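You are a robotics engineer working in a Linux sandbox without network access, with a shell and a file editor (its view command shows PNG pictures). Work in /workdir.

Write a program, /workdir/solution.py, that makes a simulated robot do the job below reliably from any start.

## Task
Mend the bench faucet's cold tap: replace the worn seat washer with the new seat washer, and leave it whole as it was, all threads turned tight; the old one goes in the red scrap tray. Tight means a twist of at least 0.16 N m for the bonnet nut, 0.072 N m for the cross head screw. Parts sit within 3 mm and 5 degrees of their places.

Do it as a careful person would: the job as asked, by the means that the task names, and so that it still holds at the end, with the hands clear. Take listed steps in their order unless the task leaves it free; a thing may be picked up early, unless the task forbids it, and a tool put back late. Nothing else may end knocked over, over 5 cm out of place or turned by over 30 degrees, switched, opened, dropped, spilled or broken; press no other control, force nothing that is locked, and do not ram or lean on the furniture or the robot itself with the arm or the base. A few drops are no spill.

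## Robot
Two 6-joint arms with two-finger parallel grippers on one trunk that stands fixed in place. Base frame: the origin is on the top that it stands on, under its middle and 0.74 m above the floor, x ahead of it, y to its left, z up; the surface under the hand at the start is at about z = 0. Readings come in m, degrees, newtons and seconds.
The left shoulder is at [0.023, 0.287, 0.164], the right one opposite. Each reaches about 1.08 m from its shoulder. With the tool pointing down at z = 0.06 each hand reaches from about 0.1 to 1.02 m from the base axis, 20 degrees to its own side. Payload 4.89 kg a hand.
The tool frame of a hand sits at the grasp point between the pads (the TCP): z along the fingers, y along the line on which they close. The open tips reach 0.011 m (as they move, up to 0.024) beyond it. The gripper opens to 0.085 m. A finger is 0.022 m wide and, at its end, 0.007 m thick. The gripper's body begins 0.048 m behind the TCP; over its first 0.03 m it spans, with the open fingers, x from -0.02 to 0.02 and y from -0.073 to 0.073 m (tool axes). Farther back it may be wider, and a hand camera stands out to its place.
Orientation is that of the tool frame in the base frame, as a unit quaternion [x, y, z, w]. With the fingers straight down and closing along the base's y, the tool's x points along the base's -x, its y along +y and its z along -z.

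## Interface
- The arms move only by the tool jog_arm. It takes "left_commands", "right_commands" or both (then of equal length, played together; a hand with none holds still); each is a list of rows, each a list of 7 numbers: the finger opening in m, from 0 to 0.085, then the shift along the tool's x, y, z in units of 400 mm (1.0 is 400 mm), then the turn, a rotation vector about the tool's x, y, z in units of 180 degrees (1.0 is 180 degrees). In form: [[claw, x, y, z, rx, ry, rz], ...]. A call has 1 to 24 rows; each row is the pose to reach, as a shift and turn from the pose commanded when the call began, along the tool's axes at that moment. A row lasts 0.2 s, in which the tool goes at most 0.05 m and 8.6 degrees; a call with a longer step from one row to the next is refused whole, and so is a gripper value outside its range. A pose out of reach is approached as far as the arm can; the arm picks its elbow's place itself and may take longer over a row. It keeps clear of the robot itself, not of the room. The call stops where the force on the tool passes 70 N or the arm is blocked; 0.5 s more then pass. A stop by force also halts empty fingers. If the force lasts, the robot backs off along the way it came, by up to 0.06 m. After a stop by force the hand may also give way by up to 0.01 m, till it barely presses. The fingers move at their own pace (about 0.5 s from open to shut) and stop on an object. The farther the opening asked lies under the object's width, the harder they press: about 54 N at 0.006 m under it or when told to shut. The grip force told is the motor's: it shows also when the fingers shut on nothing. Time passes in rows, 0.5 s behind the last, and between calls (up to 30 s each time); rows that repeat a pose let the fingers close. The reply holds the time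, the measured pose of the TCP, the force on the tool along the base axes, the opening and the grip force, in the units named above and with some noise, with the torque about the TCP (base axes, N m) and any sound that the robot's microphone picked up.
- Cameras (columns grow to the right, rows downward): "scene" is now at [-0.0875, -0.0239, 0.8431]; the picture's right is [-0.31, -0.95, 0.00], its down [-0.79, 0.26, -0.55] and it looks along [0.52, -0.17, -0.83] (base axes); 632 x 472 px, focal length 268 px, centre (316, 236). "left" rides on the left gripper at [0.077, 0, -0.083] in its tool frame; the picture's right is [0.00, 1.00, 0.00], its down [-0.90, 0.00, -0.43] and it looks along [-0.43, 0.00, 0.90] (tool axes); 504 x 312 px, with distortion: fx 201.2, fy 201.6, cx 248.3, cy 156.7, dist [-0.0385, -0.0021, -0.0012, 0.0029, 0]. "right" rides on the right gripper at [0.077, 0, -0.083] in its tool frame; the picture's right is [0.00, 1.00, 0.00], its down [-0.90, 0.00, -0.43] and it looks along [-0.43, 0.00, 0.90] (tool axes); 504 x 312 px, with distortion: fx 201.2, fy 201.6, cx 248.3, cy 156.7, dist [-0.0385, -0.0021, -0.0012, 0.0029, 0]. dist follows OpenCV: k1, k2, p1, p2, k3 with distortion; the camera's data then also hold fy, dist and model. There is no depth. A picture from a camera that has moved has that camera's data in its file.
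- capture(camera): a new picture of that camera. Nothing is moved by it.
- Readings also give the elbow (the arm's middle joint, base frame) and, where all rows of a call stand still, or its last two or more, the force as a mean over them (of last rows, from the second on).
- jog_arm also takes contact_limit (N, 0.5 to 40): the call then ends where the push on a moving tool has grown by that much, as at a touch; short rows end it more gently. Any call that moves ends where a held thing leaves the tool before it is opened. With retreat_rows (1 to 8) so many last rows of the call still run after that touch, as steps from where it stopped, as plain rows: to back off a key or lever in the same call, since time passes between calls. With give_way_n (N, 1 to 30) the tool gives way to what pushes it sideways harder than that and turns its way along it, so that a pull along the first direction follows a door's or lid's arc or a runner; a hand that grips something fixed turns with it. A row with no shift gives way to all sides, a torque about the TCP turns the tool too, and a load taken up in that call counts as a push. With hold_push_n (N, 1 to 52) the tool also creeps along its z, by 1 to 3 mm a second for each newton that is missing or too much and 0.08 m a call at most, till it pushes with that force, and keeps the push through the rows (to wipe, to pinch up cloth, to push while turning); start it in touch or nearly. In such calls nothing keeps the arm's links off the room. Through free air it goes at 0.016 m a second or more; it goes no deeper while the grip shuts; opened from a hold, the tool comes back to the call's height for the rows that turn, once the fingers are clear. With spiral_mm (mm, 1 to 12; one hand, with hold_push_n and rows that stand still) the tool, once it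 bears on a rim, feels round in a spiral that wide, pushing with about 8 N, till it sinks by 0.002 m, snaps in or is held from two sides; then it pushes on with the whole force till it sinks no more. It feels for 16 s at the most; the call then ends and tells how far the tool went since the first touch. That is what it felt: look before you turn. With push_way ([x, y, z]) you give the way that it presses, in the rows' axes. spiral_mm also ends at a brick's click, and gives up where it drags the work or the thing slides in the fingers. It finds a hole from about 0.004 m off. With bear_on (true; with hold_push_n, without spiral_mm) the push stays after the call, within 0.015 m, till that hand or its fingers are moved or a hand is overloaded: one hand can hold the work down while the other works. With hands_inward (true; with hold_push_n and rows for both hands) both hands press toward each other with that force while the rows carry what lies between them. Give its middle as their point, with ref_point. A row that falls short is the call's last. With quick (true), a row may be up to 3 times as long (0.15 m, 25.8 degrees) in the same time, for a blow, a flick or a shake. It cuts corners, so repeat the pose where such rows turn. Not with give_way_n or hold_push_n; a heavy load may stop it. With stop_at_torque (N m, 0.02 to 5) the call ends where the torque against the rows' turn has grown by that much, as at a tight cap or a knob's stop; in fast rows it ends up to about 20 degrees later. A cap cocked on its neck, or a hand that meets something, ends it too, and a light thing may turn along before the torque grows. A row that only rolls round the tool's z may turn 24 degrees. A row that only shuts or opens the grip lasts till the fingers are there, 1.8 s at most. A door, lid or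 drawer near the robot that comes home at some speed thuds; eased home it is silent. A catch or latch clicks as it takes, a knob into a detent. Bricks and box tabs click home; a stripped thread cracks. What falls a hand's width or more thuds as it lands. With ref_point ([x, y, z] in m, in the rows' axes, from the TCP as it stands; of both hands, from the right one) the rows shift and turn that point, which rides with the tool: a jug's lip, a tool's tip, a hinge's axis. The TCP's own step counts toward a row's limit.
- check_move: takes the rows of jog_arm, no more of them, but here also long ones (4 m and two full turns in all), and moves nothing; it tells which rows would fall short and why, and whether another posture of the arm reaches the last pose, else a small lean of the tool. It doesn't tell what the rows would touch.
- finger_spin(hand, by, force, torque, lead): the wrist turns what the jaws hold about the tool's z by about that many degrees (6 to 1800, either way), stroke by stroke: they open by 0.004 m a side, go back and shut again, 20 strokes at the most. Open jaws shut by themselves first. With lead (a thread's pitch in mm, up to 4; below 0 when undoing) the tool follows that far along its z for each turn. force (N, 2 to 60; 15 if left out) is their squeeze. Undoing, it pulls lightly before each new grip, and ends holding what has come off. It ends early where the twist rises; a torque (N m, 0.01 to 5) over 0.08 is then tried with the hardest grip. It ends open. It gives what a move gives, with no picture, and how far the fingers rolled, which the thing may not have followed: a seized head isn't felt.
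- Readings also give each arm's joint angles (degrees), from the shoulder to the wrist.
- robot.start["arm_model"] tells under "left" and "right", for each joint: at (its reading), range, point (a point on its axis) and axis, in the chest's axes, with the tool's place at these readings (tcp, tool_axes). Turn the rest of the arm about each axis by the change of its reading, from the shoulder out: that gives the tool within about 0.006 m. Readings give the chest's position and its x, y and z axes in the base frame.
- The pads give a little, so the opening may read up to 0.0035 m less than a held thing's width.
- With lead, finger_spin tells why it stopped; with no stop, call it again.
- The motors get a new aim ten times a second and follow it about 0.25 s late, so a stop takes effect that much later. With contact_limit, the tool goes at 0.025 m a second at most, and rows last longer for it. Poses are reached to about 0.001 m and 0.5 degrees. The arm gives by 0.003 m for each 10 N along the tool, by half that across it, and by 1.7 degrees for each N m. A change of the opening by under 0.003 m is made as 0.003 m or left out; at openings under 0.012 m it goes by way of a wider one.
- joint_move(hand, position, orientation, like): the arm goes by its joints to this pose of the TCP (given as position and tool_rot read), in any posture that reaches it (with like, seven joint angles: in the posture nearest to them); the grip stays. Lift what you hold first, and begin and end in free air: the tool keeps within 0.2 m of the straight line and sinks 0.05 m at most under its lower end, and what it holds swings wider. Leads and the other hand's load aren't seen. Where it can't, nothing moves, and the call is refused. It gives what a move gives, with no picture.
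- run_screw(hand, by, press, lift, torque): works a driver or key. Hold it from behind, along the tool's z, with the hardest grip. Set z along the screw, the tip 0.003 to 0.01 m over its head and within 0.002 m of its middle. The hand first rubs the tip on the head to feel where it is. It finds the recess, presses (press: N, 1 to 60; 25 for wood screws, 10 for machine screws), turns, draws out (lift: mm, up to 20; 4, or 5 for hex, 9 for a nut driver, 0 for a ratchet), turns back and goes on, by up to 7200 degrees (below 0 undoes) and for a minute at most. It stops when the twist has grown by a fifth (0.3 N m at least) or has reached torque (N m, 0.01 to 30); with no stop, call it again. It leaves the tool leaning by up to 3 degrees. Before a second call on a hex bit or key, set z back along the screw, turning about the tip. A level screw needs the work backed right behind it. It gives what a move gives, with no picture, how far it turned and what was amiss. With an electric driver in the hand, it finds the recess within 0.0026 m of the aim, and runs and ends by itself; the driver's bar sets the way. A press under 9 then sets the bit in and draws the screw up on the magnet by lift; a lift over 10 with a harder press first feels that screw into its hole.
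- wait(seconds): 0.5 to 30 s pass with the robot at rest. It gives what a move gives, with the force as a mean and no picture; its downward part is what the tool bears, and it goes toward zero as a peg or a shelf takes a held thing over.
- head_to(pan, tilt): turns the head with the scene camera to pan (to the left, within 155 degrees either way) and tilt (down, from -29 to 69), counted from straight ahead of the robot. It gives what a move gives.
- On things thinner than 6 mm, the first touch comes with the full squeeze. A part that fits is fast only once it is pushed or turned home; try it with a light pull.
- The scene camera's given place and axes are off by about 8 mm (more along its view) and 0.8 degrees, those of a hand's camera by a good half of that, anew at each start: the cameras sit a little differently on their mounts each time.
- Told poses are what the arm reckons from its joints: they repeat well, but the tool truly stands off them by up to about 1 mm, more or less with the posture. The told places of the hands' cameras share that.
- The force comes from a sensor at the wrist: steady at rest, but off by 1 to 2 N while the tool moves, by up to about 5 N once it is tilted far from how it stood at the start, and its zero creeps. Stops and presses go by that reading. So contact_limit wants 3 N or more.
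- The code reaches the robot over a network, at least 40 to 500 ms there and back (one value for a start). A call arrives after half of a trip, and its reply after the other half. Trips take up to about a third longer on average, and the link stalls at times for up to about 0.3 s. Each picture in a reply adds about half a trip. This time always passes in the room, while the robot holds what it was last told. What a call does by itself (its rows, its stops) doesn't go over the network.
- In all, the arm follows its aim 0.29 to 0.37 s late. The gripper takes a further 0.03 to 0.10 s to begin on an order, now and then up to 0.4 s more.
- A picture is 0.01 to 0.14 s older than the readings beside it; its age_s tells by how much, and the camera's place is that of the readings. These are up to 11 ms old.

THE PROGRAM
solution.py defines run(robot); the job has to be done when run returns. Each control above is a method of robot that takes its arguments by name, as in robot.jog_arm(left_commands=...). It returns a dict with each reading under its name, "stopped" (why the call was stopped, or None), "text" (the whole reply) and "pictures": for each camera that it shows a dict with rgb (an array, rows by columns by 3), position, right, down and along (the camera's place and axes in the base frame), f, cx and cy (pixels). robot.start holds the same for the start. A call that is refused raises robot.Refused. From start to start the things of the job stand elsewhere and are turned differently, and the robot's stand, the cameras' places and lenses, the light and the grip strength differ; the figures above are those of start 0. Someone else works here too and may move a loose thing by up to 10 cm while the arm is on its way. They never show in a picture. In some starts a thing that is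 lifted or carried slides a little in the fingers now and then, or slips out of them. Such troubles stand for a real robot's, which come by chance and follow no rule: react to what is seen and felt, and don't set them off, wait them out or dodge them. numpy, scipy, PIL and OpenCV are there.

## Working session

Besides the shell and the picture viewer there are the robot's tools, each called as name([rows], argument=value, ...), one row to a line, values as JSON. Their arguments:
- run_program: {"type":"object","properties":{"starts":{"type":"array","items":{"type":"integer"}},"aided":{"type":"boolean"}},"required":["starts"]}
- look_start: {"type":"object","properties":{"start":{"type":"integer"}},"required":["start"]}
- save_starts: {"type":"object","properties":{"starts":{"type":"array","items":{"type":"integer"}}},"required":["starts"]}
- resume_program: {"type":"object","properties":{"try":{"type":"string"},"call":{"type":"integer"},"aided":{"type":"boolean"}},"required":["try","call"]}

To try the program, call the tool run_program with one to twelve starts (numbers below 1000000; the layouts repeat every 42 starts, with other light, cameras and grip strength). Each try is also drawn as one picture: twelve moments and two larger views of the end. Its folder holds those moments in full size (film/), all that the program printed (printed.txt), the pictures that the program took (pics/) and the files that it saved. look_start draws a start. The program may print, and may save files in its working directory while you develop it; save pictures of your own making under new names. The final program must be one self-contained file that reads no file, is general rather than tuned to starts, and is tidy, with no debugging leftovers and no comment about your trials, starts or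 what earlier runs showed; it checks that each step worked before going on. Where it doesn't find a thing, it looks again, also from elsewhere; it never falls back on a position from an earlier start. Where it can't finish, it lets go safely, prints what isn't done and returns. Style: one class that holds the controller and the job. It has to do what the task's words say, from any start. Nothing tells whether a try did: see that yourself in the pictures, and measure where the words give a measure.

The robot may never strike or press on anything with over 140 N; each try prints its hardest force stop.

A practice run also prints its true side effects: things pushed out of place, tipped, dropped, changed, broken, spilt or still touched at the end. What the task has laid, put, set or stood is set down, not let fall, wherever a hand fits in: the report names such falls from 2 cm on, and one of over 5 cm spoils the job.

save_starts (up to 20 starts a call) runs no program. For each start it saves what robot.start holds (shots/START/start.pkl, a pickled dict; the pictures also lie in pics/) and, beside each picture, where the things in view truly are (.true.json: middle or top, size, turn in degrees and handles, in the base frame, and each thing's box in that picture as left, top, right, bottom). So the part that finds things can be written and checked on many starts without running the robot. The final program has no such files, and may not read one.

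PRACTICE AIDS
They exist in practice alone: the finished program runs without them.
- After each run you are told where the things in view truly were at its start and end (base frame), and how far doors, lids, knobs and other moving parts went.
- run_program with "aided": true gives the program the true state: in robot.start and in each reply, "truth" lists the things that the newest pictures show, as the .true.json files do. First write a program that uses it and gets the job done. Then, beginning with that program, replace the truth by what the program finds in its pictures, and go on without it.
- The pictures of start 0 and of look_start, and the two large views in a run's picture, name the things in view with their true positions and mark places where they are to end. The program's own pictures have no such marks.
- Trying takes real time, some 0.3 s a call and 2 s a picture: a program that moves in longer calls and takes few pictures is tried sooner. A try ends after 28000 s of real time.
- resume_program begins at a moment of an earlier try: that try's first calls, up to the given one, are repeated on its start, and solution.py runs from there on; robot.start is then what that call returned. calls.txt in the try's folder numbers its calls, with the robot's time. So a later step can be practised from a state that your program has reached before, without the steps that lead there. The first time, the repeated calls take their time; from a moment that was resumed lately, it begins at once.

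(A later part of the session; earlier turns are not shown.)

```bash
cd /workdir && sed -n 520,940p core.py
```

```text
        return picture

    @staticmethod
    def camera(picture):
        """Place and axes (as rows) of a picture's camera, corrected for how it sits on its mount."""
        axes = np.array([picture["right"], picture["down"], picture["along"]])
        error = picture["error"]
        return picture["position"] + error[:3] @ axes, Rotation.from_rotvec(error[3:]).as_matrix() @ axes

    def project(self, picture, places):
        """Pixels (column, row) of places in the base frame."""
        eye, axes = self.camera(picture)
        seen = (places - eye) @ axes.T
        x, y = np.moveaxis(seen[..., :2] / np.maximum(seen[..., 2:], 1e-3), -1, 0)
        k1, k2, p1, p2, k3 = picture["dist"]
        r2 = np.minimum(x * x + y * y, 3)
        scale = 1 + r2 * (k1 + r2 * (k2 + r2 * k3))
        return np.stack([picture["cx"] + picture["f"] * (x * scale + 2 * p1 * x * y + p2 * (r2 + 2 * x * x)),
                         picture["cy"] + picture["fy"] * (y * scale + p1 * (r2 + 2 * y * y) + 2 * p2 * x * y)], -1)

    def sample(self, picture, layers, places):
        """What three layers of a picture hold at a grid of places; not a number where it doesn't show them."""
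        pixels = self.project(picture, places).astype(np.float32)
        return cv2.remap(layers, pixels, None, cv2.INTER_LINEAR, borderValue=(np.nan,) * 3)

    def blot_out(self, picture, image, base, height):
        """Sets an image of the picture to zero where it shows an upright body over these places."""
        body = np.r_[base, base + height * UP]
        in_front = body[(body - picture["position"]) @ picture["along"] > 0.02]
        if len(in_front):
            cv2.fillConvexPoly(image, cv2.convexHull(self.project(picture, in_front).astype(np.int32)), 0)
        return image

    def plan_view(self, picture, centre, height, half, cell):
        """The picture redrawn from above on a level plane: the cells' places and masks by colour."""
        places = plane(centre, height, half, cell)
        red, blue, light = np.moveaxis(self.sample(picture, picture["layers"], places), -1, 0)
        odd = (abs(red) > 0.16) | (abs(blue) > 0.2) | (abs(light + 0.25) > 0.8)
        return {"places": places, "cell": cell, "light": np.nan_to_num(light, nan=-3.0), "brown": red - blue,
                "warm": np.nan_to_num(red),
                "mat": (abs(red) < 0.12) & (abs(blue) < 0.14) & (abs(light + 0.17) < 0.73),
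                "wood": (red - blue > 0.3) & (abs(red - 0.42) < 0.28) & (abs(blue + 0.37) < 0.33) & (light > -0.75),
                "shown": ~np.isnan(light),
                "odd": odd,
                "pale": odd & (light > -0.7),
                "brass": blue < -0.5,
                "blue": blue - red > 0.5,
                "red": (red > 0.65) & (blue > -0.3),
                "yellow": (blue < -0.75) & (abs(red - 0.4) < 0.3)}

    @staticmethod
    def blobs(view, mask, least):
        """The mask's patches that are at least so wide, measured in metres."""
        found, cell, corner = [], view["cell"], view["places"][0, 0]
        for contour in cv2.findContours(mask.astype(np.uint8), cv2.RETR_EXTERNAL, cv2.CHAIN_APPROX_SIMPLE)[0]:
            outline = np.ascontiguousarray(contour[:, :, ::-1])
            _, (first, second), angle = cv2.minAreaRect(outline)
            if min(first, second) * cell >= least:
                moments = cv2.moments(cv2.convexHull(outline))
                centre = corner + np.array([moments["m10"], moments["m01"], 0]) * cell / moments["m00"]
                found.append(Blob(centre, (min(first, second) + 1) * cell, (max(first, second) + 1) * cell,
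                                  angle + 90 * (second > first), cv2.contourArea(outline) / (first * second)))
        return found

    @staticmethod
    def amid(view, colour, blob, radius, share=0.2):
        """Whether this share of what lies round a patch has the colour; that tells it from look-alikes elsewhere."""
        return view[colour][distance(view["places"], blob.centre) < radius].mean() > share

    def cap_blobs(self, view, colour):
        return [blob for blob in self.blobs(view, view[colour], 0.016)
                if blob.short < 0.029 and blob.long < 0.04 and blob.fill > 0.6]

    def find_caps(self, picture):
        """The blue and the red cap, known by their size and their distance from each other."""
        view = self.plan_view(picture, (0.33, 0), CAP_HEIGHT, (0.25, 0.55), 0.001)
        misfit = lambda pair: abs(distance(*pair) - TAP_SPACING)
        blues = [blob.centre for blob in self.cap_blobs(view, "blue") if self.amid(view, "mat", blob, 0.2)]
        pairs = product(blues, [blob.centre for blob in self.cap_blobs(view, "red")])
        return min((pair for pair in pairs if misfit(pair) < 0.01), key=misfit, default=None)

    def find_driver(self, picture, near=(0.33, 0), half=(0.3, 0.75), cell=0.0015):
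        """Middle of the driver's yellow handle; what looks yellow on the faucet is a reflection."""
        view = self.plan_view(picture, near, DRIVER.foot + DRIVER.sight, half, cell)
        faucet = self.tap - TAP_SPACING / 2 * unit(self.tap_yaw)
        blobs = [blob for blob in self.blobs(view, view["yellow"], 0.009)
                 if blob.short < 0.045 and blob.long < 0.13 and distance(blob.centre, faucet) > 0.19
                 and self.amid(view, "wood", blob, 0.07)]
        return max(blobs, key=lambda blob: blob.short * blob.long).centre if blobs else None

    def find_tray(self, picture):
        view = self.plan_view(picture, (0.33, 0), TRAY_RIM, (0.33, 0.8), 0.002)
        misfit = lambda blob: max(abs(blob.short - TRAY_SIZE[0]), abs(blob.long - TRAY_SIZE[1]))
        blobs = [blob for blob in self.blobs(view, view["red"], 0.07)
                 if misfit(blob) < 0.025 and blob.fill > 0.85 and self.amid(view, "mat", blob, 0.14)]
        return min(blobs, key=misfit, default=None)

    def in_tray(self, places, spare):
        """Which places are within the tray's rim, or no farther than this beyond it."""
        return np.all([abs((places - self.tray.centre) @ unit(self.tray.angle + turn)) < size / 2 + spare
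                       for turn, size in zip((90, 0), TRAY_SIZE)], 0)

    def dark_spots(self, view, size):
        """Lone dark patches about so wide on mat, wood or tray, darkest first, each with how brown it is."""
        cells = size / view["cell"]
        smooth = ndimage.gaussian_filter(view["light"], cells / 5.6)
        ring = np.round(1.1 * cells * unit(np.arange(0, 360, 22.5))[:, :2]).astype(int)
        around = lambda layer: np.array([np.roll(layer, shift, (0, 1)) for shift in ring])
        contrast = around(smooth).min(0) - smooth
        peaks = (contrast > 0.3) & (contrast == ndimage.maximum_filter(contrast, int(1.5 * cells)))
        tray = view["red"] & self.in_tray(view["places"], 0.02)
        peaks &= around(view["wood"] | view["mat"] | tray).mean(0) > 0.7
        for peak in sorted(map(tuple, np.argwhere(peaks)), key=lambda peak: -contrast[peak]):
            dark = view["light"] < smooth[peak] + 0.6 * contrast[peak]
            dark &= distance(view["places"], view["places"][peak]) < 1.1 * size
            for blob in self.blobs(view, dark, 0.5 * size):
                if blob.long < 1.55 * size:
                    yield blob, np.median(view["brown"][dark])

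    def stands_alone(self, part, picture, seen):
        """Whether what a picture shows at this point is on the bench, and neither an open finger nor another thing."""
        column, row = self.project(picture, seen) - [picture["cx"], picture["cy"]]
        if row > 0.2 * picture["f"] and abs(column) > 0.35 * picture["f"] or seen[1] < self.mat[:, 1].min() - 0.04:
            return False
        eye = self.camera(picture)[0]
        low, *sight = eye + (seen - eye) * (np.r_[0.01, 0.05:0.15:0.01][:, None] - eye[2]) / (seen[2] - eye[2])
        others = [(place.foot, other.width * (1.3 if other.looks == part.looks else 0.8))
                  for other, place in self.loose.items() if other is not part]
        others += [(self.driver, 0.04), ((0, 0), 0.08)] + [(place, 0.1) for place in self.base.values()]
        others += [(place, 0.015) for place in self.ruled_out()]
        return self.room.query(sight)[0].min() > 0.02 and all(distance(low, at) > radius for at, radius in others)

    def find_washer(self, part, picture, near, half, cell, bias):
        """A black washer, on the board or beside it.

        At the board's edge a positive bias favours its lying on the board, a negative one on the mat.
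        """
        view = self.plan_view(picture, near, 0.01, half, cell)
        eye = self.camera(picture)[0]
        patches = ndimage.label(ndimage.binary_opening(view["wood"], iterations=round(0.003 / cell)))[0]
        for blob, brown in self.dark_spots(view, part.width):
            if blob.short < 0.0105 or brown > 0.8 or not self.stands_alone(part, picture, blob.centre):
                continue
            middles = part.sight + np.array([[0], [BOARD_TOP]])
            low, high = eye + (blob.centre - eye) * (middles - eye[2]) / (0.01 - eye[2]) - part.sight * UP
            near = (patches > 0) & (distance(view["places"], low) < 0.045)
            board = view["places"][near]
            if len(board) > 20:
                nearest = patches[near] == patches[near][np.argmin(distance(board, low))]
                hull = cv2.convexHull(board[nearest, :2].astype(np.float32))
                inside = sum(cv2.pointPolygonTest(hull, tuple(place[:2]), True) for place in (low, high))
                if inside + 0.007 + bias > 0:
                    return Place(high)
            return Place(low, edge=board[::max(1, len(board) // 1500)])
        return None

    def find_part(self, part, picture, near, half=0.14, cell=0.0005, bias=0.0):
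        """The place of a loose part: of the whole, lone patches of its size, the one nearest to near."""
        picture = {**picture, "layers": self.blot_out(picture, picture["layers"].copy(), self.plinth(0.002), PLINTH[2])}
        if not part.looks:
            return self.find_washer(part, picture, near, half, cell, bias)
        view = self.plan_view(picture, near, part.sight, half, cell)
        border = ~ndimage.binary_erosion(view["shown"], iterations=round(0.003 / cell))
        steps, (least, most) = round(0.002 / cell), sorted([part.width, part.length])
        for colour in part.looks:
            mask = ndimage.binary_opening(ndimage.binary_closing(view[colour], iterations=steps), iterations=steps)
            patches = ndimage.label(mask)[0]
            blobs = [blob for blob in self.blobs(view, ~np.isin(patches, patches[border]) & mask, 0.5 * least)
                     if blob.short < 1.5 * part.width and 0.6 * part.width < blob.long < 1.8 * most
                     and self.stands_alone(part, picture, blob.centre)
                     and (part is not SCREW or self.amid(view, "mat", blob, 0.02, 0.6))]
            if blobs:
                blob = min(blobs, key=lambda blob: distance(blob.centre, near))
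                return Place(blob.centre * [1, 1, 0], blob.angle)
        return None

    def on_faucet(self, places):
        """Coordinates along and across the faucet, from its middle."""
        offsets = places - self.tap
        return offsets @ unit(self.tap_yaw) + TAP_SPACING / 2, offsets @ unit(self.tap_yaw + 90)

    def plinth(self, spare=0.0):
        """Places on the bench all over the faucet's base, and so far beyond it."""
        along, across = np.meshgrid(*(np.linspace(-1, 1, int(half / 0.003)) * (half + spare) for half in PLINTH[:2]))
        return (self.tap + (along.reshape(-1, 1) - TAP_SPACING / 2) * unit(self.tap_yaw)
                + across.reshape(-1, 1) * unit(self.tap_yaw + 90))

    def change(self, first, picture):
        """For each pixel 1 if it shows something new, -1 if the same as at first or a shadow, 0 if it tells nothing."""
        now = picture["layers"] - np.median(picture["layers"] - first["layers"], (0, 1))
        low, high = (bound(first["layers"], (4, 4, 1)) for bound in (ndimage.minimum_filter, ndimage.maximum_filter))
        new = ((now < low - [0.07, 0.07, 0.3]) | (now > high + [0.07, 0.07, 0.17])).any(-1)
        votes = np.where(new, 1, -1).astype(np.float32) * (np.maximum(now, high)[..., 2] > -0.9)
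        known = [(self.tap + 0.08 * UP, 0.07, 0.024), (self.driver * [1, 1, 0] + STAND_TOP * UP, 0.1, 0.022)]
        known += [(place.foot, part.length, np.hypot(part.width, part.length) / 2 + 0.008)
                  for part, place in chain(first["loose"].items(), self.loose.items())]
        for foot, height, radius in known:
            self.blot_out(picture, votes, foot + radius * unit(np.arange(0, 360, 30)), height)
        return votes

    def ground(self):
        """The bench as a grid of places at the height of the mat, the board or the faucet's steps."""
        middle, half, cell = BENCH
        views = (self.plan_view(first, middle, BOARD_TOP, half, cell) for first in self.first_pictures[self.hand])
        board = ndimage.binary_fill_holes(sum(1 * view["wood"] - view["mat"] for view in views) > 0)
        places = plane(middle, BOARD_TOP * board, half, cell)
        along, across = self.on_faucet(places)
        for length, width, height in (PLINTH, DECK):
            places[(abs(along) < length + 0.002) & (abs(across) < width + 0.002), 2] = height
        places[np.hypot(np.maximum(0, abs(along) - TAP_SPACING / 2), across) < PLATE_RADIUS, 2] = NUT.foot
        return places

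    def find_change(self, part):
        """The rough place of a part: what is new on the bench or the deck since the first pictures.

        The screw shows less than any thing that was only nudged, so for it just a small, lone patch counts.
        """
        self.use(next(iter(self.first_pictures), self.hand))
        firsts, places = self.first_pictures[self.hand], self.ground()
        levels, middles = places[..., 2], places + min(part.width, part.length) / 2 * UP
        pictures = self.look_round([first["pose"] for first in firsts])
        votes = np.nan_to_num([self.sample(picture, self.change(first, picture), middles)
                               for first, picture in zip(firsts, pictures)])
        lead = np.maximum(votes, votes / 2).sum(0).clip(0) * (levels <= DECK[2]) * (distance(places, self.tap) < 0.45)
        for place in self.ruled_out():
            lead[distance(places, place) < 0.02] = 0
        smooth = ndimage.gaussian_filter(lead, 0.3 * np.sqrt(part.width * part.length) / BENCH[2])
        peaks = np.argwhere((smooth > 0.6) & (smooth == ndimage.maximum_filter(smooth, 41)))
        for peak in sorted(map(tuple, peaks), key=lambda peak: -smooth[peak]):
            away = distance(places, places[peak])
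            near = away < 0.8 * max(part.width, part.length)
            if part is not SCREW or smooth[~near & (away < 0.03)].max() < 0.3 * smooth[peak]:
                near &= abs(levels - levels[peak]) < 0.02
                foot = np.r_[np.average(places[near, :2], 0, lead[near] + 1e-9), levels[peak]]
                return Place(foot, None, places[(levels > foot[2]) & (away < 0.06)][::3], True)
        raise NotSeen(part.name)

    def find_screw(self, near):
        """The head of the screw as it lies on the open mat, and the heading from there to its tip."""
        view = self.plan_view(self.snap(), near, SCREW.sight, 0.025, 0.0002)
        steel = view["warm"] > np.median(view["warm"]) + 0.12
        head = view["places"].reshape(-1, 3)[ndimage.distance_transform_edt(steel).argmax()]
        shank = view["places"][steel & (abs(distance(view["places"], head) - 0.01) < 0.0035)] - head
        if len(shank) > 100:
            return Place(head * [1, 1, 0], np.degrees(np.arctan2(*shank.mean(0)[1::-1])))
        return None

    def failed_yaws(self, place):
        return [yaw for foot, yaw in self.misses if distance(foot, place) < 0.02]

    def ruled_out(self):
        """Places where the fingers have come up empty three times."""
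        return [foot for foot, _ in self.misses if len(self.failed_yaws(foot)) > 2]

    def search_part(self, part, pictures=()):
        """Finds a loose part by its looks or by what has changed; that comes first for one that was dropped.

        A place that was ruled out counts again when there is no other.
        """
        self.loose.pop(part, None)
        ways = [lambda: self.search(lambda picture: self.find_part(part, picture, *BENCH), part.name, pictures),
                lambda: self.find_change(part)]
        for way in ways[::-1] if part in [SCREW, *self.dropped] else ways:
            with suppress(NotSeen):
                self.loose[part] = way()
                return
        doubtful = [foot for foot in self.ruled_out() if len(self.failed_yaws(foot)) < 6]
        if not doubtful:
            raise NotSeen(part.name)
        self.loose[part] = Place(doubtful[-1], rough=True)

    def find_stand_hole(self, near):
        view = self.plan_view(self.snap(), near, STAND_TOP, 0.03, 0.0003)
        holes = [blob.centre for blob, _ in self.dark_spots(view, 0.007)]
        return min(holes, key=lambda hole: distance(hole, near), default=None)

    def find_grip_ends(self):
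        """Where along the tool's z the camera sees the two ends of the held driver's yellow grip."""
        picture = self.snap()
        side, down, along = (np.array(picture[axis]) for axis in ("right", "down", "along"))
        x, z = -0.9 * down - 0.43 * along, 0.9 * along - 0.43 * down
        levels = np.arange(-0.04, 0.085, 0.0001)
        line = picture["position"] + (0.015 - CAMERA[0]) * x + (levels[:, None, None] - CAMERA[2]) * z
        band = line + np.linspace(-0.004, 0.004, 9)[:, None] * side
        strip = self.sample(picture, picture["rgb"].astype(np.float32), band)
        slope = ndimage.gaussian_filter1d(strip.mean(1) @ [0.5, 0.5, -1], 10, order=1)
        return levels[[np.argmax(slope * (levels < 0.005)), np.argmin(slope * (levels > 0.005))]]

    def search(self, find, what, pictures=()):
        """Looks in these pictures, then from one lookout after another, until find sees the thing."""
        for picture in chain(pictures, map(self.look_out, islice(self.lookout_shifts, len(LOOKOUT_SHIFTS)))):
            found = find(picture)
            if found is not None:
                return found
        raise NotSeen(what)

    def look_out(self, shift):
        lookout = np.array(LOOKOUT[self.hand], float) + [shift[0], shift[1] * SIDE[self.hand], 0, 0, shift[2]]
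        if self.route(lookout):
            self.travel(lookout)
        return self.snap()

    def look_round(self, poses):
        self.open_wide()
        pictures = []
        for pose in poses:
            self.travel(pose)
            pictures.append({**self.snap(), "pose": pose})
        return pictures

    def round_tap(self):
        """Poses to look from all round the tap, drawn toward the hand's own side if its arm lacks room there."""
        for share in (0, 0.1, 0.2, 0.3):
            middle = self.tap[:2] + share * (LOOKOUT[self.hand][:2] - self.tap[:2])
            yaws = sorted(self.yaws_at(middle, self.tap_yaw, 90))
            poses = [pose_at(middle, 0.33, yaw) for yaw in yaws[::-1]] + [pose_at(middle, 0.23, yaw) for yaw in yaws]
            if self.clearance(self.hand, poses).min() > 2 * MARGIN:
                break
        return poses

    def sight_caps(self):
        """Takes the first pictures round the tap. Gives each cap seen: picture, 0 if cold or 1 if hot, pixel."""
        self.first_pictures[self.hand] = self.look_round(self.round_tap())
        sightings = []
        for picture, (number, colour) in product(self.first_pictures[self.hand], enumerate(("blue", "red"))):
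            place = self.tap - number * TAP_SPACING * unit(self.tap_yaw)
            for blob in self.cap_blobs(self.plan_view(picture, place, CAP_HEIGHT, 0.035, 0.0004), colour)[:1]:
                sightings.append((picture, number, self.project(picture, blob.centre)))
        return sightings

    def calibrate_camera(self):
        """Learns from the two caps how the camera sits, and where the taps are."""
        for _ in range(3):
            sightings = self.sight_caps()
            seen = np.bincount([number for _, number, _ in sightings], minlength=2)
            if seen.max() >= 4:
                break
            self.note_taps(*self.search(self.find_caps, "faucet"))
        else:
            raise RuntimeError("the caps are not to be seen from near by")

        def misfit(guess):
            places = np.column_stack([guess[6:].reshape(2, 2), [CAP_HEIGHT] * 2])
            errors = [self.project({**picture, "error": guess[:6]}, places[number]) - pixel
                      for picture, number, pixel in sightings]
            return np.r_[np.ravel(errors) / 0.6, guess[:3] / 0.004, guess[3:6] / 0.007]

        guess = np.r_[np.zeros(6), self.tap[:2], (self.tap - TAP_SPACING * unit(self.tap_yaw))[:2]]
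        fit = least_squares(misfit, guess, x_scale=0.003, loss="soft_l1").x
        self.camera_error[self.hand] = fit[:6]
        self.first_pictures[self.hand] = [{**first, "error": fit[:6]} for first in self.first_pictures[self.hand]]
        if seen.min() >= 2:
            self.note_taps(fit[6:8], fit[8:10])

    def note_taps(self, cold, hot):
        self.tap = np.array([cold[0], cold[1], 0])
        self.tap_yaw = np.degrees(np.arctan2(cold[1] - hot[1], cold[0] - hot[0]))

    def map_room(self, pictures):
        """Finds the side wall and the free mat, and stacks points where things stand."""
        cell = 0.01
        views = [self.plan_view(picture, (0.42, 0.05), 0.0, (0.35, 0.9), cell / 2) for picture in pictures]
        mat, wood, red = (ndimage.binary_opening(np.any([view[colour] for view in views], 0), iterations=2)[::2, ::2]
                          for colour in ("mat", "wood", "red"))
        places = views[0]["places"][::2, ::2]
        self.wall = places[0, mat.sum(0) >= 5, 1].max() + cell
        self.off_mat = places[~mat]
        self.mat = places[ndimage.distance_transform_edt(np.pad(mat, 1))[1:-1, 1:-1] * cell > 0.035][::2]
        patches = ndimage.label(wood)[0]
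        board = np.isin(patches, patches[wood & (distance(places, self.driver) < 0.06)])
        low = mat | ndimage.binary_fill_holes(board) | (places[..., 0] < 0.16)
        tall = ndimage.binary_opening(~low & ~red & (places[..., 0] > 0.38), np.ones((7, 7)))
        behind_front = places[..., 0] - np.maximum.accumulate(places[..., 0] * ~tall)
        heights = np.minimum(0.27, 2.7 * np.maximum(cell * (ndimage.distance_transform_edt(~low) - 1), behind_front))
        along, across = self.on_faucet(places)
        known = (abs(along) < 0.17) & (abs(across) < 0.1) | (distance(places, self.tray.centre) < 0.1)
        heights[known] = 0.02 * ~low[known]
        heights[self.in_tray(places, -0.008)] = 0
        heights[(abs(along) < DECK[0] + cell) & (abs(across) < DECK[1] + cell)] = DECK[2] - 0.002
        spout = [(-0.1 * k, -0.115 * k) for k in np.linspace(0, 1, 17)]
        for a, b in [(TAP_SPACING / 2, 0), (-TAP_SPACING / 2, 0)] + spout:
            heights[np.hypot(along - a, across - b) < (0.008 if b else 0.018)] = FAUCET_TOP
        heights[distance(places, self.driver) < 0.018] = FAUCET_TOP
        tops = (places + heights[..., None] * UP).reshape(-1, 3)
        points = (tops - np.arange(0, 0.27, 0.02)[:, None, None] * UP).reshape(-1, 3)
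        self.room = cKDTree(points[points[:, 2] > 0.012])

    # ------------------------------------------------------------ handling parts

    def open_wide(self):
        self.gap[self.hand] = OPEN

    def over_tap(self, part, yaw, up=0.0):
        return pose_at(self.tap, part.foot + part.hang + up, yaw)

    def hover_over_tap(self, yaw):
        self.travel(pose_at(self.tap, self.carry_height(), yaw))

    def note_axis(self):
        """Shut on something fixed, the hand is drawn onto the tap's axis along the closing line."""
        self.axis_touches = self.axis_touches[-5:] + [(self.measured_axes()[:2, 1], self.reading("position")[:2])]
        lines = np.array([line for line, _ in self.axis_touches] + list(0.3 * np.eye(2)))
        offsets = [line @ (place - self.tap[:2]) for line, place in self.axis_touches] + [0, 0]
        self.tap = self.tap + [*np.linalg.lstsq(lines, np.array(offsets), rcond=None)[0], 0]

    def grip_at_tap(self, part, yaw):
        self.hover_over_tap(yaw)
        self.open_for(part)
        self.settle(pose_at(self.tap, FAUCET_TOP + 0.003 + FINGER_REACH, yaw))
        if not self.feel(self.over_tap(part, yaw), force=6):
            raise Missed(f"something is in the way of the fingers at the {part.name}")
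        self.settle(self.over_tap(part, yaw))
        if not self.close_on(part) or self.reading("finger_gap") < min(part.width, part.length) - 0.0035:
            self.open_for(part)
            raise Missed(f"the {part.name} is not on the tap")

    def pull_free(self):
        """Draws the held part up off the tap, with no more force than it may take. False if it stays."""
        start, force = self.height(), self.held.pull
        for pull in np.r_[np.arange(28, force, 9), force]:
            self.follow(np.r_[self.pose[:2], start + pull * GIVE, self.pose[3:]], step=0.001)
```

```bash
cd /workdir && sed -n 940,1330p core.py
```

```text
            self.follow(np.r_[self.pose[:2], start + pull * GIVE, self.pose[3:]], step=0.001)
            if self.height() > start + 0.6 * pull * GIVE and self.reading("force")[2] > -min(12, 0.6 * pull):
                return self.feel(np.r_[self.pose[:2], FAUCET_TOP + self.held.hang, self.pose[3:]], 12)
        self.relax()
        return False

    def set_down(self, pose):
        """Lowers the held part until the bench takes it, and lets go. Gives the pose where it did."""
        part = self.held
        self.travel(shifted(pose, up=0.025))
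        if self.feel(shifted(pose, up=-0.012), step=0.002):
            raise RuntimeError(f"the {part.name} met nothing to stand on")
        pose = self.measured_pose()
        self.open_for(part)
        self.move(shifted(pose, up=0.05), step=0.015)
        return pose

    def note_parked(self, part, pose):
        self.parked[part] = pose_at(pose, part.hang, pose[3])
        self.loose[part] = Place(pose[:3] * [1, 1, 0])

    def park(self):
        """Stands the held part on a free spot of the mat."""
        part = self.held
        self.fitted_yaw.setdefault(part, self.pose[3])
        for spot in self.free_spots():
            pose = pose_at(spot, part.hang, self.yaws_at(spot, self.pose[3], 15, near=self.pose[3])[0])
            if self.route(pose):
                return self.note_parked(part, self.set_down(pose))
        raise RuntimeError(f"there is no room for the {part.name}")

    def pick_up(self, part):
        """Takes a part in the way that it was held before if it still stands where it was put, else afresh."""
        pose = self.parked.pop(part, None)
        if pose is not None:
            self.look_from(shifted(pose, up=0.06))
            seen = self.find_part(part, self.snap(), pose[:2])
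            self.loose[part] = seen or self.loose[part]
            if seen and distance(seen.foot, pose) < 0.009:
                self.open_for(part)
                self.settle(shifted(pose, up=0.05))
                if self.feel(pose, force=5):
                    self.settle(pose)
                    self.close_on(part)
                if not self.holds_round_sides(part):
                    self.let_be(part)
        if not self.held:
            self.take_loose(part)
        del self.loose[part]
        self.rise(0.03)

    def lower_onto_tap(self, part, seat):
        """Lowers the held part to its seat, feeling round the axis for the way in. False if there is none.

        A part that stops too high may only have slid in the fingers; setting it on its rim tells which it is.
        """
        fit, yaw = FITS[part], seat[3]
        self.travel(pose_at(seat, self.carry_height(), *seat[3:]))
        rings = [radius * unit(yaw + turn) for radius in (0.001, 0.002) for turn in np.arange(0, 360, 0.06 / radius)]
        slack = fit.slack
        for trial, shift in enumerate([np.zeros(3)] * 2 + rings):
            if trial % 6 == 1 and fit.sink:
                slack = self.touch_down(seat + [*(0.005 * unit(yaw + 90)), 0, 0], fit.clear) - fit.sink
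                self.move(shifted(self.pose, up=0.006))
            self.touch_down(seat + [*shift, 0, 0], fit.clear)
            if fit.shove:
                self.bear(fit.shove)
                self.bear(2)
            if self.height() - seat[2] < slack:
                return True
            self.move(shifted(self.pose, up=0.006))
        return False

    def put_on_tap(self, part, yaw):
        for _ in range(3):
            if self.lower_onto_tap(part, self.over_tap(part, yaw)):
                return
            self.take_afresh(part)
        raise RuntimeError(f"the {part.name} doesn't go into its place")

    def press_on(self, part):
        """Lets go and presses on the part's top with the fingertips. Gives how far that stands over its place."""
        fit = FITS[part]
        top = pose_at(self.tap, fit.top + FINGER_REACH, self.pose[3])
        self.open_for(part)
        self.move(shifted(top, up=0.014), step=0.015)
        self.set_fingers(fit.spread)
        standing = self.touch_down(top, 0.014)
        for push in (fit.push, 1.25 * fit.push) if fit.push and standing < 0.006 else ():
            self.follow(shifted(self.pose, up=-min(push * GIVE + max(0, standing), MOST_PUSH * GIVE)), step=0.002)
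            self.bear(3)
            standing = self.height() - top[2]
            if standing < 0.001:
                break
        self.rise(0.012)
        return standing

    def press_home(self, part):
        """True if the part is on the tap, and down as far as it belongs."""
        return -0.0028 < self.press_on(part) < 0.0016

    # ------------------------------------------------------------- loose parts

    @staticmethod
    def pinch(foot, yaws, lean, pad):
        """Poses with the fingertips just over the ground, and a part at this offset along the pads' width."""
        sine, axes = np.sin(np.radians(lean)), frame([(0, 0, 0, yaw, lean) for yaw in yaws])
        tips = foot + (0.0015 + FINGER_HALF_WIDTH * abs(sine) + pad * sine) * UP - pad * axes[..., 0]
        return np.column_stack([tips - FINGER_REACH * axes[..., 2], yaws, np.full(len(yaws), lean)])

    def loose_grips(self, part):
        """Poses that hold a loose part, and their costs: dear are leaning, neighbours and yaws that have failed."""
        foot, angle, edge, _ = self.loose[part]
        room = self.room.data[self.room.query_ball_point(foot, 0.06)]
        plinth = self.plinth()
        around = [edge, room[room[:, 2] > foot[2]], plinth[(distance(plinth, foot) < 0.06) & (foot[2] < PLINTH[2])]]
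        around += [place.foot + other.width / 2 * unit(np.arange(0, 360, 30))
                   for other, place in self.loose.items() if other is not part]
        around = np.concatenate(around) - foot
        yaws = np.arange(-240.0, 241, 10)
        ahead = around @ unit(yaws).T
        across = abs(around @ unit(yaws + 90).T) - max(part.width, part.length) / 2 - 0.016
        askew = 0 if angle is None else 4 * np.sin(np.radians((1 if part is CARTRIDGE else 2) * (yaws - angle))) ** 2
        askew += sum(30 * np.cos(np.radians(yaws - yaw)) ** 4 for yaw in self.failed_yaws(foot))
        poses, costs = [], []
        for lean in (0, 15, -15, 25, -25, 35, 45, 55):
            sine, cosine = np.sin(np.radians(lean)), np.cos(np.radians(lean))
            middle = -np.sign(lean) * min(FINGER_HALF_WIDTH, 0.005 + 0.00012 * abs(lean))
            pads = np.clip(middle + np.array([0, 0.004, -0.004, 0.007, -0.007]), -FINGER_HALF_WIDTH, FINGER_HALF_WIDTH)
            beside = abs(ahead - pads[:, None, None] * cosine) - FINGER_HALF_WIDTH * cosine - 0.008 * abs(sine)
            spare = np.maximum(beside, across).min(1, initial=0.006)
            cost = 100 * abs(pads - middle)[:, None] - 250 * spare + 5 * (spare < 0.0015) + 10 * (spare < -0.002)
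            poses.append(self.pinch(foot, yaws, lean, pads[cost.argmin(0), None]))
            costs.append(cost.min(0) + askew + 1.5 * (lean != 0) + abs(lean) / 25)
        return np.concatenate(poses), np.concatenate(costs)

    def grip_choices(self, part):
        """For each hand the grips that its arm has room for, best first; the better hand comes first."""
        poses, costs = self.loose_grips(part)
        change, choices = abs(poses[:, 3:] - self.pose[3:]), []
        foot = self.loose[part].foot
        helping = 50 if self.is_free(foot, part) or distance(foot, self.passed) < 0.02 else 4
        for hand in SIDE:
            clearance = self.clearance_above(hand, poses)
            cost = costs + helping * (hand != self.worker) + 2 * (hand != self.hand) - 30 * np.minimum(clearance, 0.07)
            cost += 500 * np.maximum(0, MARGIN - clearance) + change.sum(1) / 300 + (change.max(1) > 3)
            order = [k for k in np.argsort(cost) if clearance[k] > LEAST_MARGIN]
            if order:
                choices.append((cost[order[0]], hand, poses[order]))
        return [choice[1:] for choice in sorted(choices, key=lambda choice: choice[0])]

    def plan_grip(self, part):
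        """Changes to the hand that takes a loose part best, and gives the pose."""
        for hand, poses in self.grip_choices(part):
            self.use(hand)
            for pose in poses[:40]:
                if self.route(shifted(pose, back=0.06), pose):
                    return pose
        raise RuntimeError(f"no hand can reach the {part.name}")

    def look_closely(self, part):
        """The place of the part under the hand. A rough place stands unless the picture betters it."""
        place = self.loose[part]
        bias = (0.0, 0.008, -0.008)[len(self.failed_yaws(place.foot)) % 3]
        seen = self.find_part(part, self.snap(), place.foot, bias=bias)
        if not place.rough:
            return seen
        agrees = seen and seen.foot[2] == place.foot[2] and distance(seen.foot, place.foot) < 0.025
        return place._replace(foot=seen.foot, angle=seen.angle) if agrees else place

    def shut_at(self, part, pose, back):
        """Feels its way down, then along the fingers to the pose, and shuts. If that gives no grip, goes back again."""
        spare, level = max(0, part.length - part.width) + 0.015, self.pose[2]
        self.open_for(part, spare)
        with suppress(OutOfReach):
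            if self.feel(shifted(pose, back=back), force=6):
                self.settle(shifted(pose, back=back))
                self.feel(pose)
        if np.linalg.norm(self.reading("position") - pose[:3]) > 0.004 or not self.close_on(part):
            self.open_for(part, spare)
            self.move(shifted(self.measured_pose(), back=back), step=0.015)
            self.rise(max(0, level - self.pose[2]))

    def grip_loose(self, part):
        """Shuts a hand on a loose part, wherever and however it lies."""
        looks = 0
        for _ in range(24):
            pose, before = self.plan_grip(part), self.loose[part]
            back = 0.06 + max(0, before.foot[2] - BOARD_TOP)
            self.look_from(shifted(pose, back=back))
            seen = self.look_closely(part)
            if not seen:
                self.search_part(part)
                if distance(self.loose[part].foot, before.foot) < 0.015:
                    self.loose[part] = self.loose[part]._replace(rough=True)
                looks = 0
                continue
            self.loose[part], hand = seen, self.hand
            looks = 1 + looks * (distance(seen.foot, before.foot) < 0.02)
            looked_from, pose = pose, self.plan_grip(part)
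            changed = distance(pose, looked_from) > 0.012 or any(abs(pose - looked_from)[3:] > 10)
            if hand != self.hand or changed and looks < 3:
                continue
            if changed:
                self.look_from(shifted(pose, back=back))
            self.shut_at(part, pose, back - 0.005)
            if self.held:
                self.misses = []
                return
            self.misses, looks = self.misses + [(seen.foot, pose[3])], 0
            if seen.rough:
                self.search_part(part)
        raise RuntimeError(f"the {part.name} can't be gripped")

    def shift_loose(self, lean, turn=0):
        """Carries the part just gripped to a free spot and sets it down at this lean. Gives the hand's yaw there."""
        part, held = self.held, self.measured_pose()
        middle = min(part.width, part.length) / 2 * UP
        offset = (self.loose[part].foot + middle - held[:3]) @ frame(held)
        self.move(shifted(held, up=0.008, back=0.01), step=0.005)
        for spot in self.passing_spots():
            poses = np.array([np.r_[spot + middle + 0.001 * UP - frame((0, 0, 0, yaw, lean)) @ offset, yaw, lean]
                              for yaw in self.yaws_at(spot, held[3], 30, near=held[3] + turn)])
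            for pose in poses[self.clearance_above(self.hand, poses) > (MARGIN if lean < 60 else LEAST_MARGIN)]:
                if self.route(pose):
                    self.set_down(pose)
                    self.loose[part], self.passed = Place(spot), spot
                    self.rise(0.13 * (lean > 60), step=0.04)
                    return pose[3]
        raise RuntimeError(f"there is no room for the {part.name}")

    def round_at(self, part, pose):
        """Shuts again at this pose, which centres the part along the closing line. True if on its round sides."""
        self.open_for(part, np.hypot(part.width, part.length) - part.width + 0.022)
        self.turn_to(pose[3])
        self.settle(pose)
        self.close_on(part)
        return self.holds_round_sides(part)

    def take_loose(self, part):
        """Ends with the worker holding the part upright and centred between its fingers."""
        for _ in range(8):
            self.grip_loose(part)
            pose, foot = self.measured_pose(), self.loose[part].foot
            if self.hand != self.worker or abs(pose[4]) > 2 or not self.is_free(foot, part):
                self.shift_loose(pose[4])
                continue
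            self.loose[part] = Place(pose[:3] * [1, 1, 0])
            yaws = [self.yaws_at(pose, pose[3] + turn, 180, near=pose[3])[0] for turn in (90, 0, 135, 45)]
            if part is CARTRIDGE and self.upend_cartridge(*yaws[:2]):
                continue
            round_at = lambda yaws: [yaw for yaw in yaws if self.round_at(part, pose_at(pose, part.hang, yaw))]
            sides = round_at(yaws[:2]) or round_at(yaws[2:])
            if len(sides) == 2 and (part is not NUT or self.find_flats(NUT)):
                return
            self.let_be(part)
            if len(sides) == 1:
                self.upend(part, sides[0])
        raise RuntimeError(f"the {part.name} can't be stood upright")

    def find_flats(self, part):
        """Shuts on a six-sided part, at other yaws if need be, until the pads lie on two flats."""
        pose = self.pose
        for turn in (0, 20, -20, 40):
            self.open_for(part)
            self.turn_to(pose[3] + turn)
            if not self.close_on(part) or self.reading("finger_gap") < part.width + 0.0005:
                return self.held is not None
        return True

    def let_be(self, part):
        self.open_for(part, 0.04)
        self.rise(0.06)

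    def upend_cartridge(self, aside, across):
        """Looks along the last grip's closing line to see which way the brass stem points. False if that is up."""
        foot = self.loose[CARTRIDGE].foot
        self.let_be(CARTRIDGE)
        self.turn_to(aside)
        view = self.plan_view(self.snap(), foot, 0.005, 0.025, 0.0005)
        stem = np.median(view["places"][view["brown"] > np.percentile(view["brown"], 97)], 0) - foot
        if abs(stem @ unit(aside)) > 0.008:
            self.feel(pose_at(foot, CARTRIDGE.hang, aside))
            return False
        yaw = across + 180 * (stem @ unit(across) > 0)
        self.loose[CARTRIDGE] = Place(foot + (stem @ unit(yaw) + 0.014) * unit(yaw))
        self.upend(CARTRIDGE, yaw)
        return True

    def upend(self, part, yaw):
        """Takes a part by its round sides and tips it by a quarter turn, the end on the camera's side going up."""
        foot, pad = self.loose[part].foot, min(0, part.length / 2 - 0.0115)
        for lean in (-15, 0) if part.width > 0.02 else (0,):
            pose = self.pinch(foot, [self.nearest_yaw(foot, yaw)], lean, pad)[0]
            if self.route(shifted(pose, up=0.05), pose):
                self.travel(shifted(pose, up=0.05))
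                self.open_for(part, 0.03)
                if self.feel(pose) and self.close_on(part):
                    return self.shift_loose(66)
                self.let_be(part)
        return yaw

    def take_afresh(self, part):
        """Puts the held part down and takes it again; a cap, nut or handle that has tumbled is turned over."""
        self.park()
        yaw = self.parked.pop(part)[3]
        if part in self.dropped and part in (CAP, NUT, HANDLE):
            self.upend(part, self.upend(part, yaw))
        self.pick_up(part)

    def search_fallen(self, part):
        """Finds a part that has fallen. As it may lie unseen against a parked one, these are moved aside in turn."""
        for other in list(self.parked):
            with suppress(NotSeen):
                return self.search_part(part)
            self.use(self.worker)
            vacated = self.loose[other]
            self.pick_up(other)
            self.loose[part] = vacated
            self.park()
        self.search_part(part)

    def retrieve(self, part):
        """Finds a part that has slipped out, back on the tap or on the bench, and stands it on the mat."""
        self.loose.pop(part, None)
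        self.open_for(part)
        self.rise(0.04)
        with suppress(Missed):
            if distance(self.pose, self.tap) < 0.1 and part is NUT:
                self.take_off_nut()
            elif distance(self.pose, self.tap) < 0.1:
                self.take_off(part)
        if part not in self.loose:
            self.search_fallen(part)
        self.lay_ready(part)

    def take_screw(self):
        """Moves the lying screw onto the open mat and takes it by its head, its tip away from the camera."""
        for _ in range(6):
            self.grip_loose(SCREW)
            yaw = self.shift_loose(self.pose[4], turn=60)
            self.use(self.worker)
            self.open_wide()
            seen = self.loose[SCREW]._replace(angle=yaw)
            for _ in range(3):
                yaw = self.nearest_yaw(seen.foot, seen.angle)
                self.travel(pose_at(seen.foot + 0.02 * unit(yaw), 0.06, yaw))
                seen = self.find_screw(seen.foot) or seen
            if abs((seen.angle - yaw + 180) % 360 - 180) < 6:
                self.shut_at(SCREW, self.pinch(seen.foot, [yaw], 0, SCREW_HEAD[0])[0], 0.03)
                if self.held:
                    del self.loose[SCREW]
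                    return self.rise(0.03)
        raise RuntimeError("the screw can't be taken by its head")

    def screw_seat(self):
        """The roomiest pose that has the held screw upright in the handle, the fingers' edge on the handle's top."""
        poses = np.array([(0, 0, 0, yaw, SCREW_LEAN) for yaw in self.yaws_at(self.tap, 0, 10)])
        poses[:, :3] = self.tap + (HANDLE_TOP + 0.0045) * UP - frame(poses) @ SCREW_HEAD
        for pose in poses[np.argsort(-self.clearance_above(self.hand, poses))]:
            if self.route(pose):
                return pose
        raise RuntimeError("the hand has no room to set the screw in")

    # -------------------------------------------------------------- the driver

    def locate_driver(self, yaw):
        """Two sightings a quarter turn apart: the driver stands where their upright planes cross."""
        self.open_wide()
        for _ in range(4):
            yaws = self.yaws_at(self.driver, yaw + 90, 180, near=yaw)[:1] + [yaw]
            planes = []
            for look in yaws:
                self.travel(pose_at(self.driver, 0.22, look))
                picture = self.snap()
                middle = self.find_driver(picture, self.driver, 0.15, 0.0005)
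                if middle is not None:
                    normal = np.cross(middle - self.camera(picture)[0], UP)[:2]
                    planes.append((normal, normal @ middle[:2], middle))
            if len(planes) < 2:
                self.driver = self.search(self.find_driver, "screwdriver")
            elif max(distance(plane[2], self.driver) for plane in planes) > 0.025:
                self.driver = planes[1][2]
            else:
                self.driver = np.r_[np.linalg.solve([p[0] for p in planes], [p[1] for p in planes]), 0]
                return
        raise RuntimeError("the screwdriver can't be located")

    def take_driver(self):
        """Draws the driver from its stand by two flats of its handle, and notes where its tip is."""
        for _ in range(4):
```

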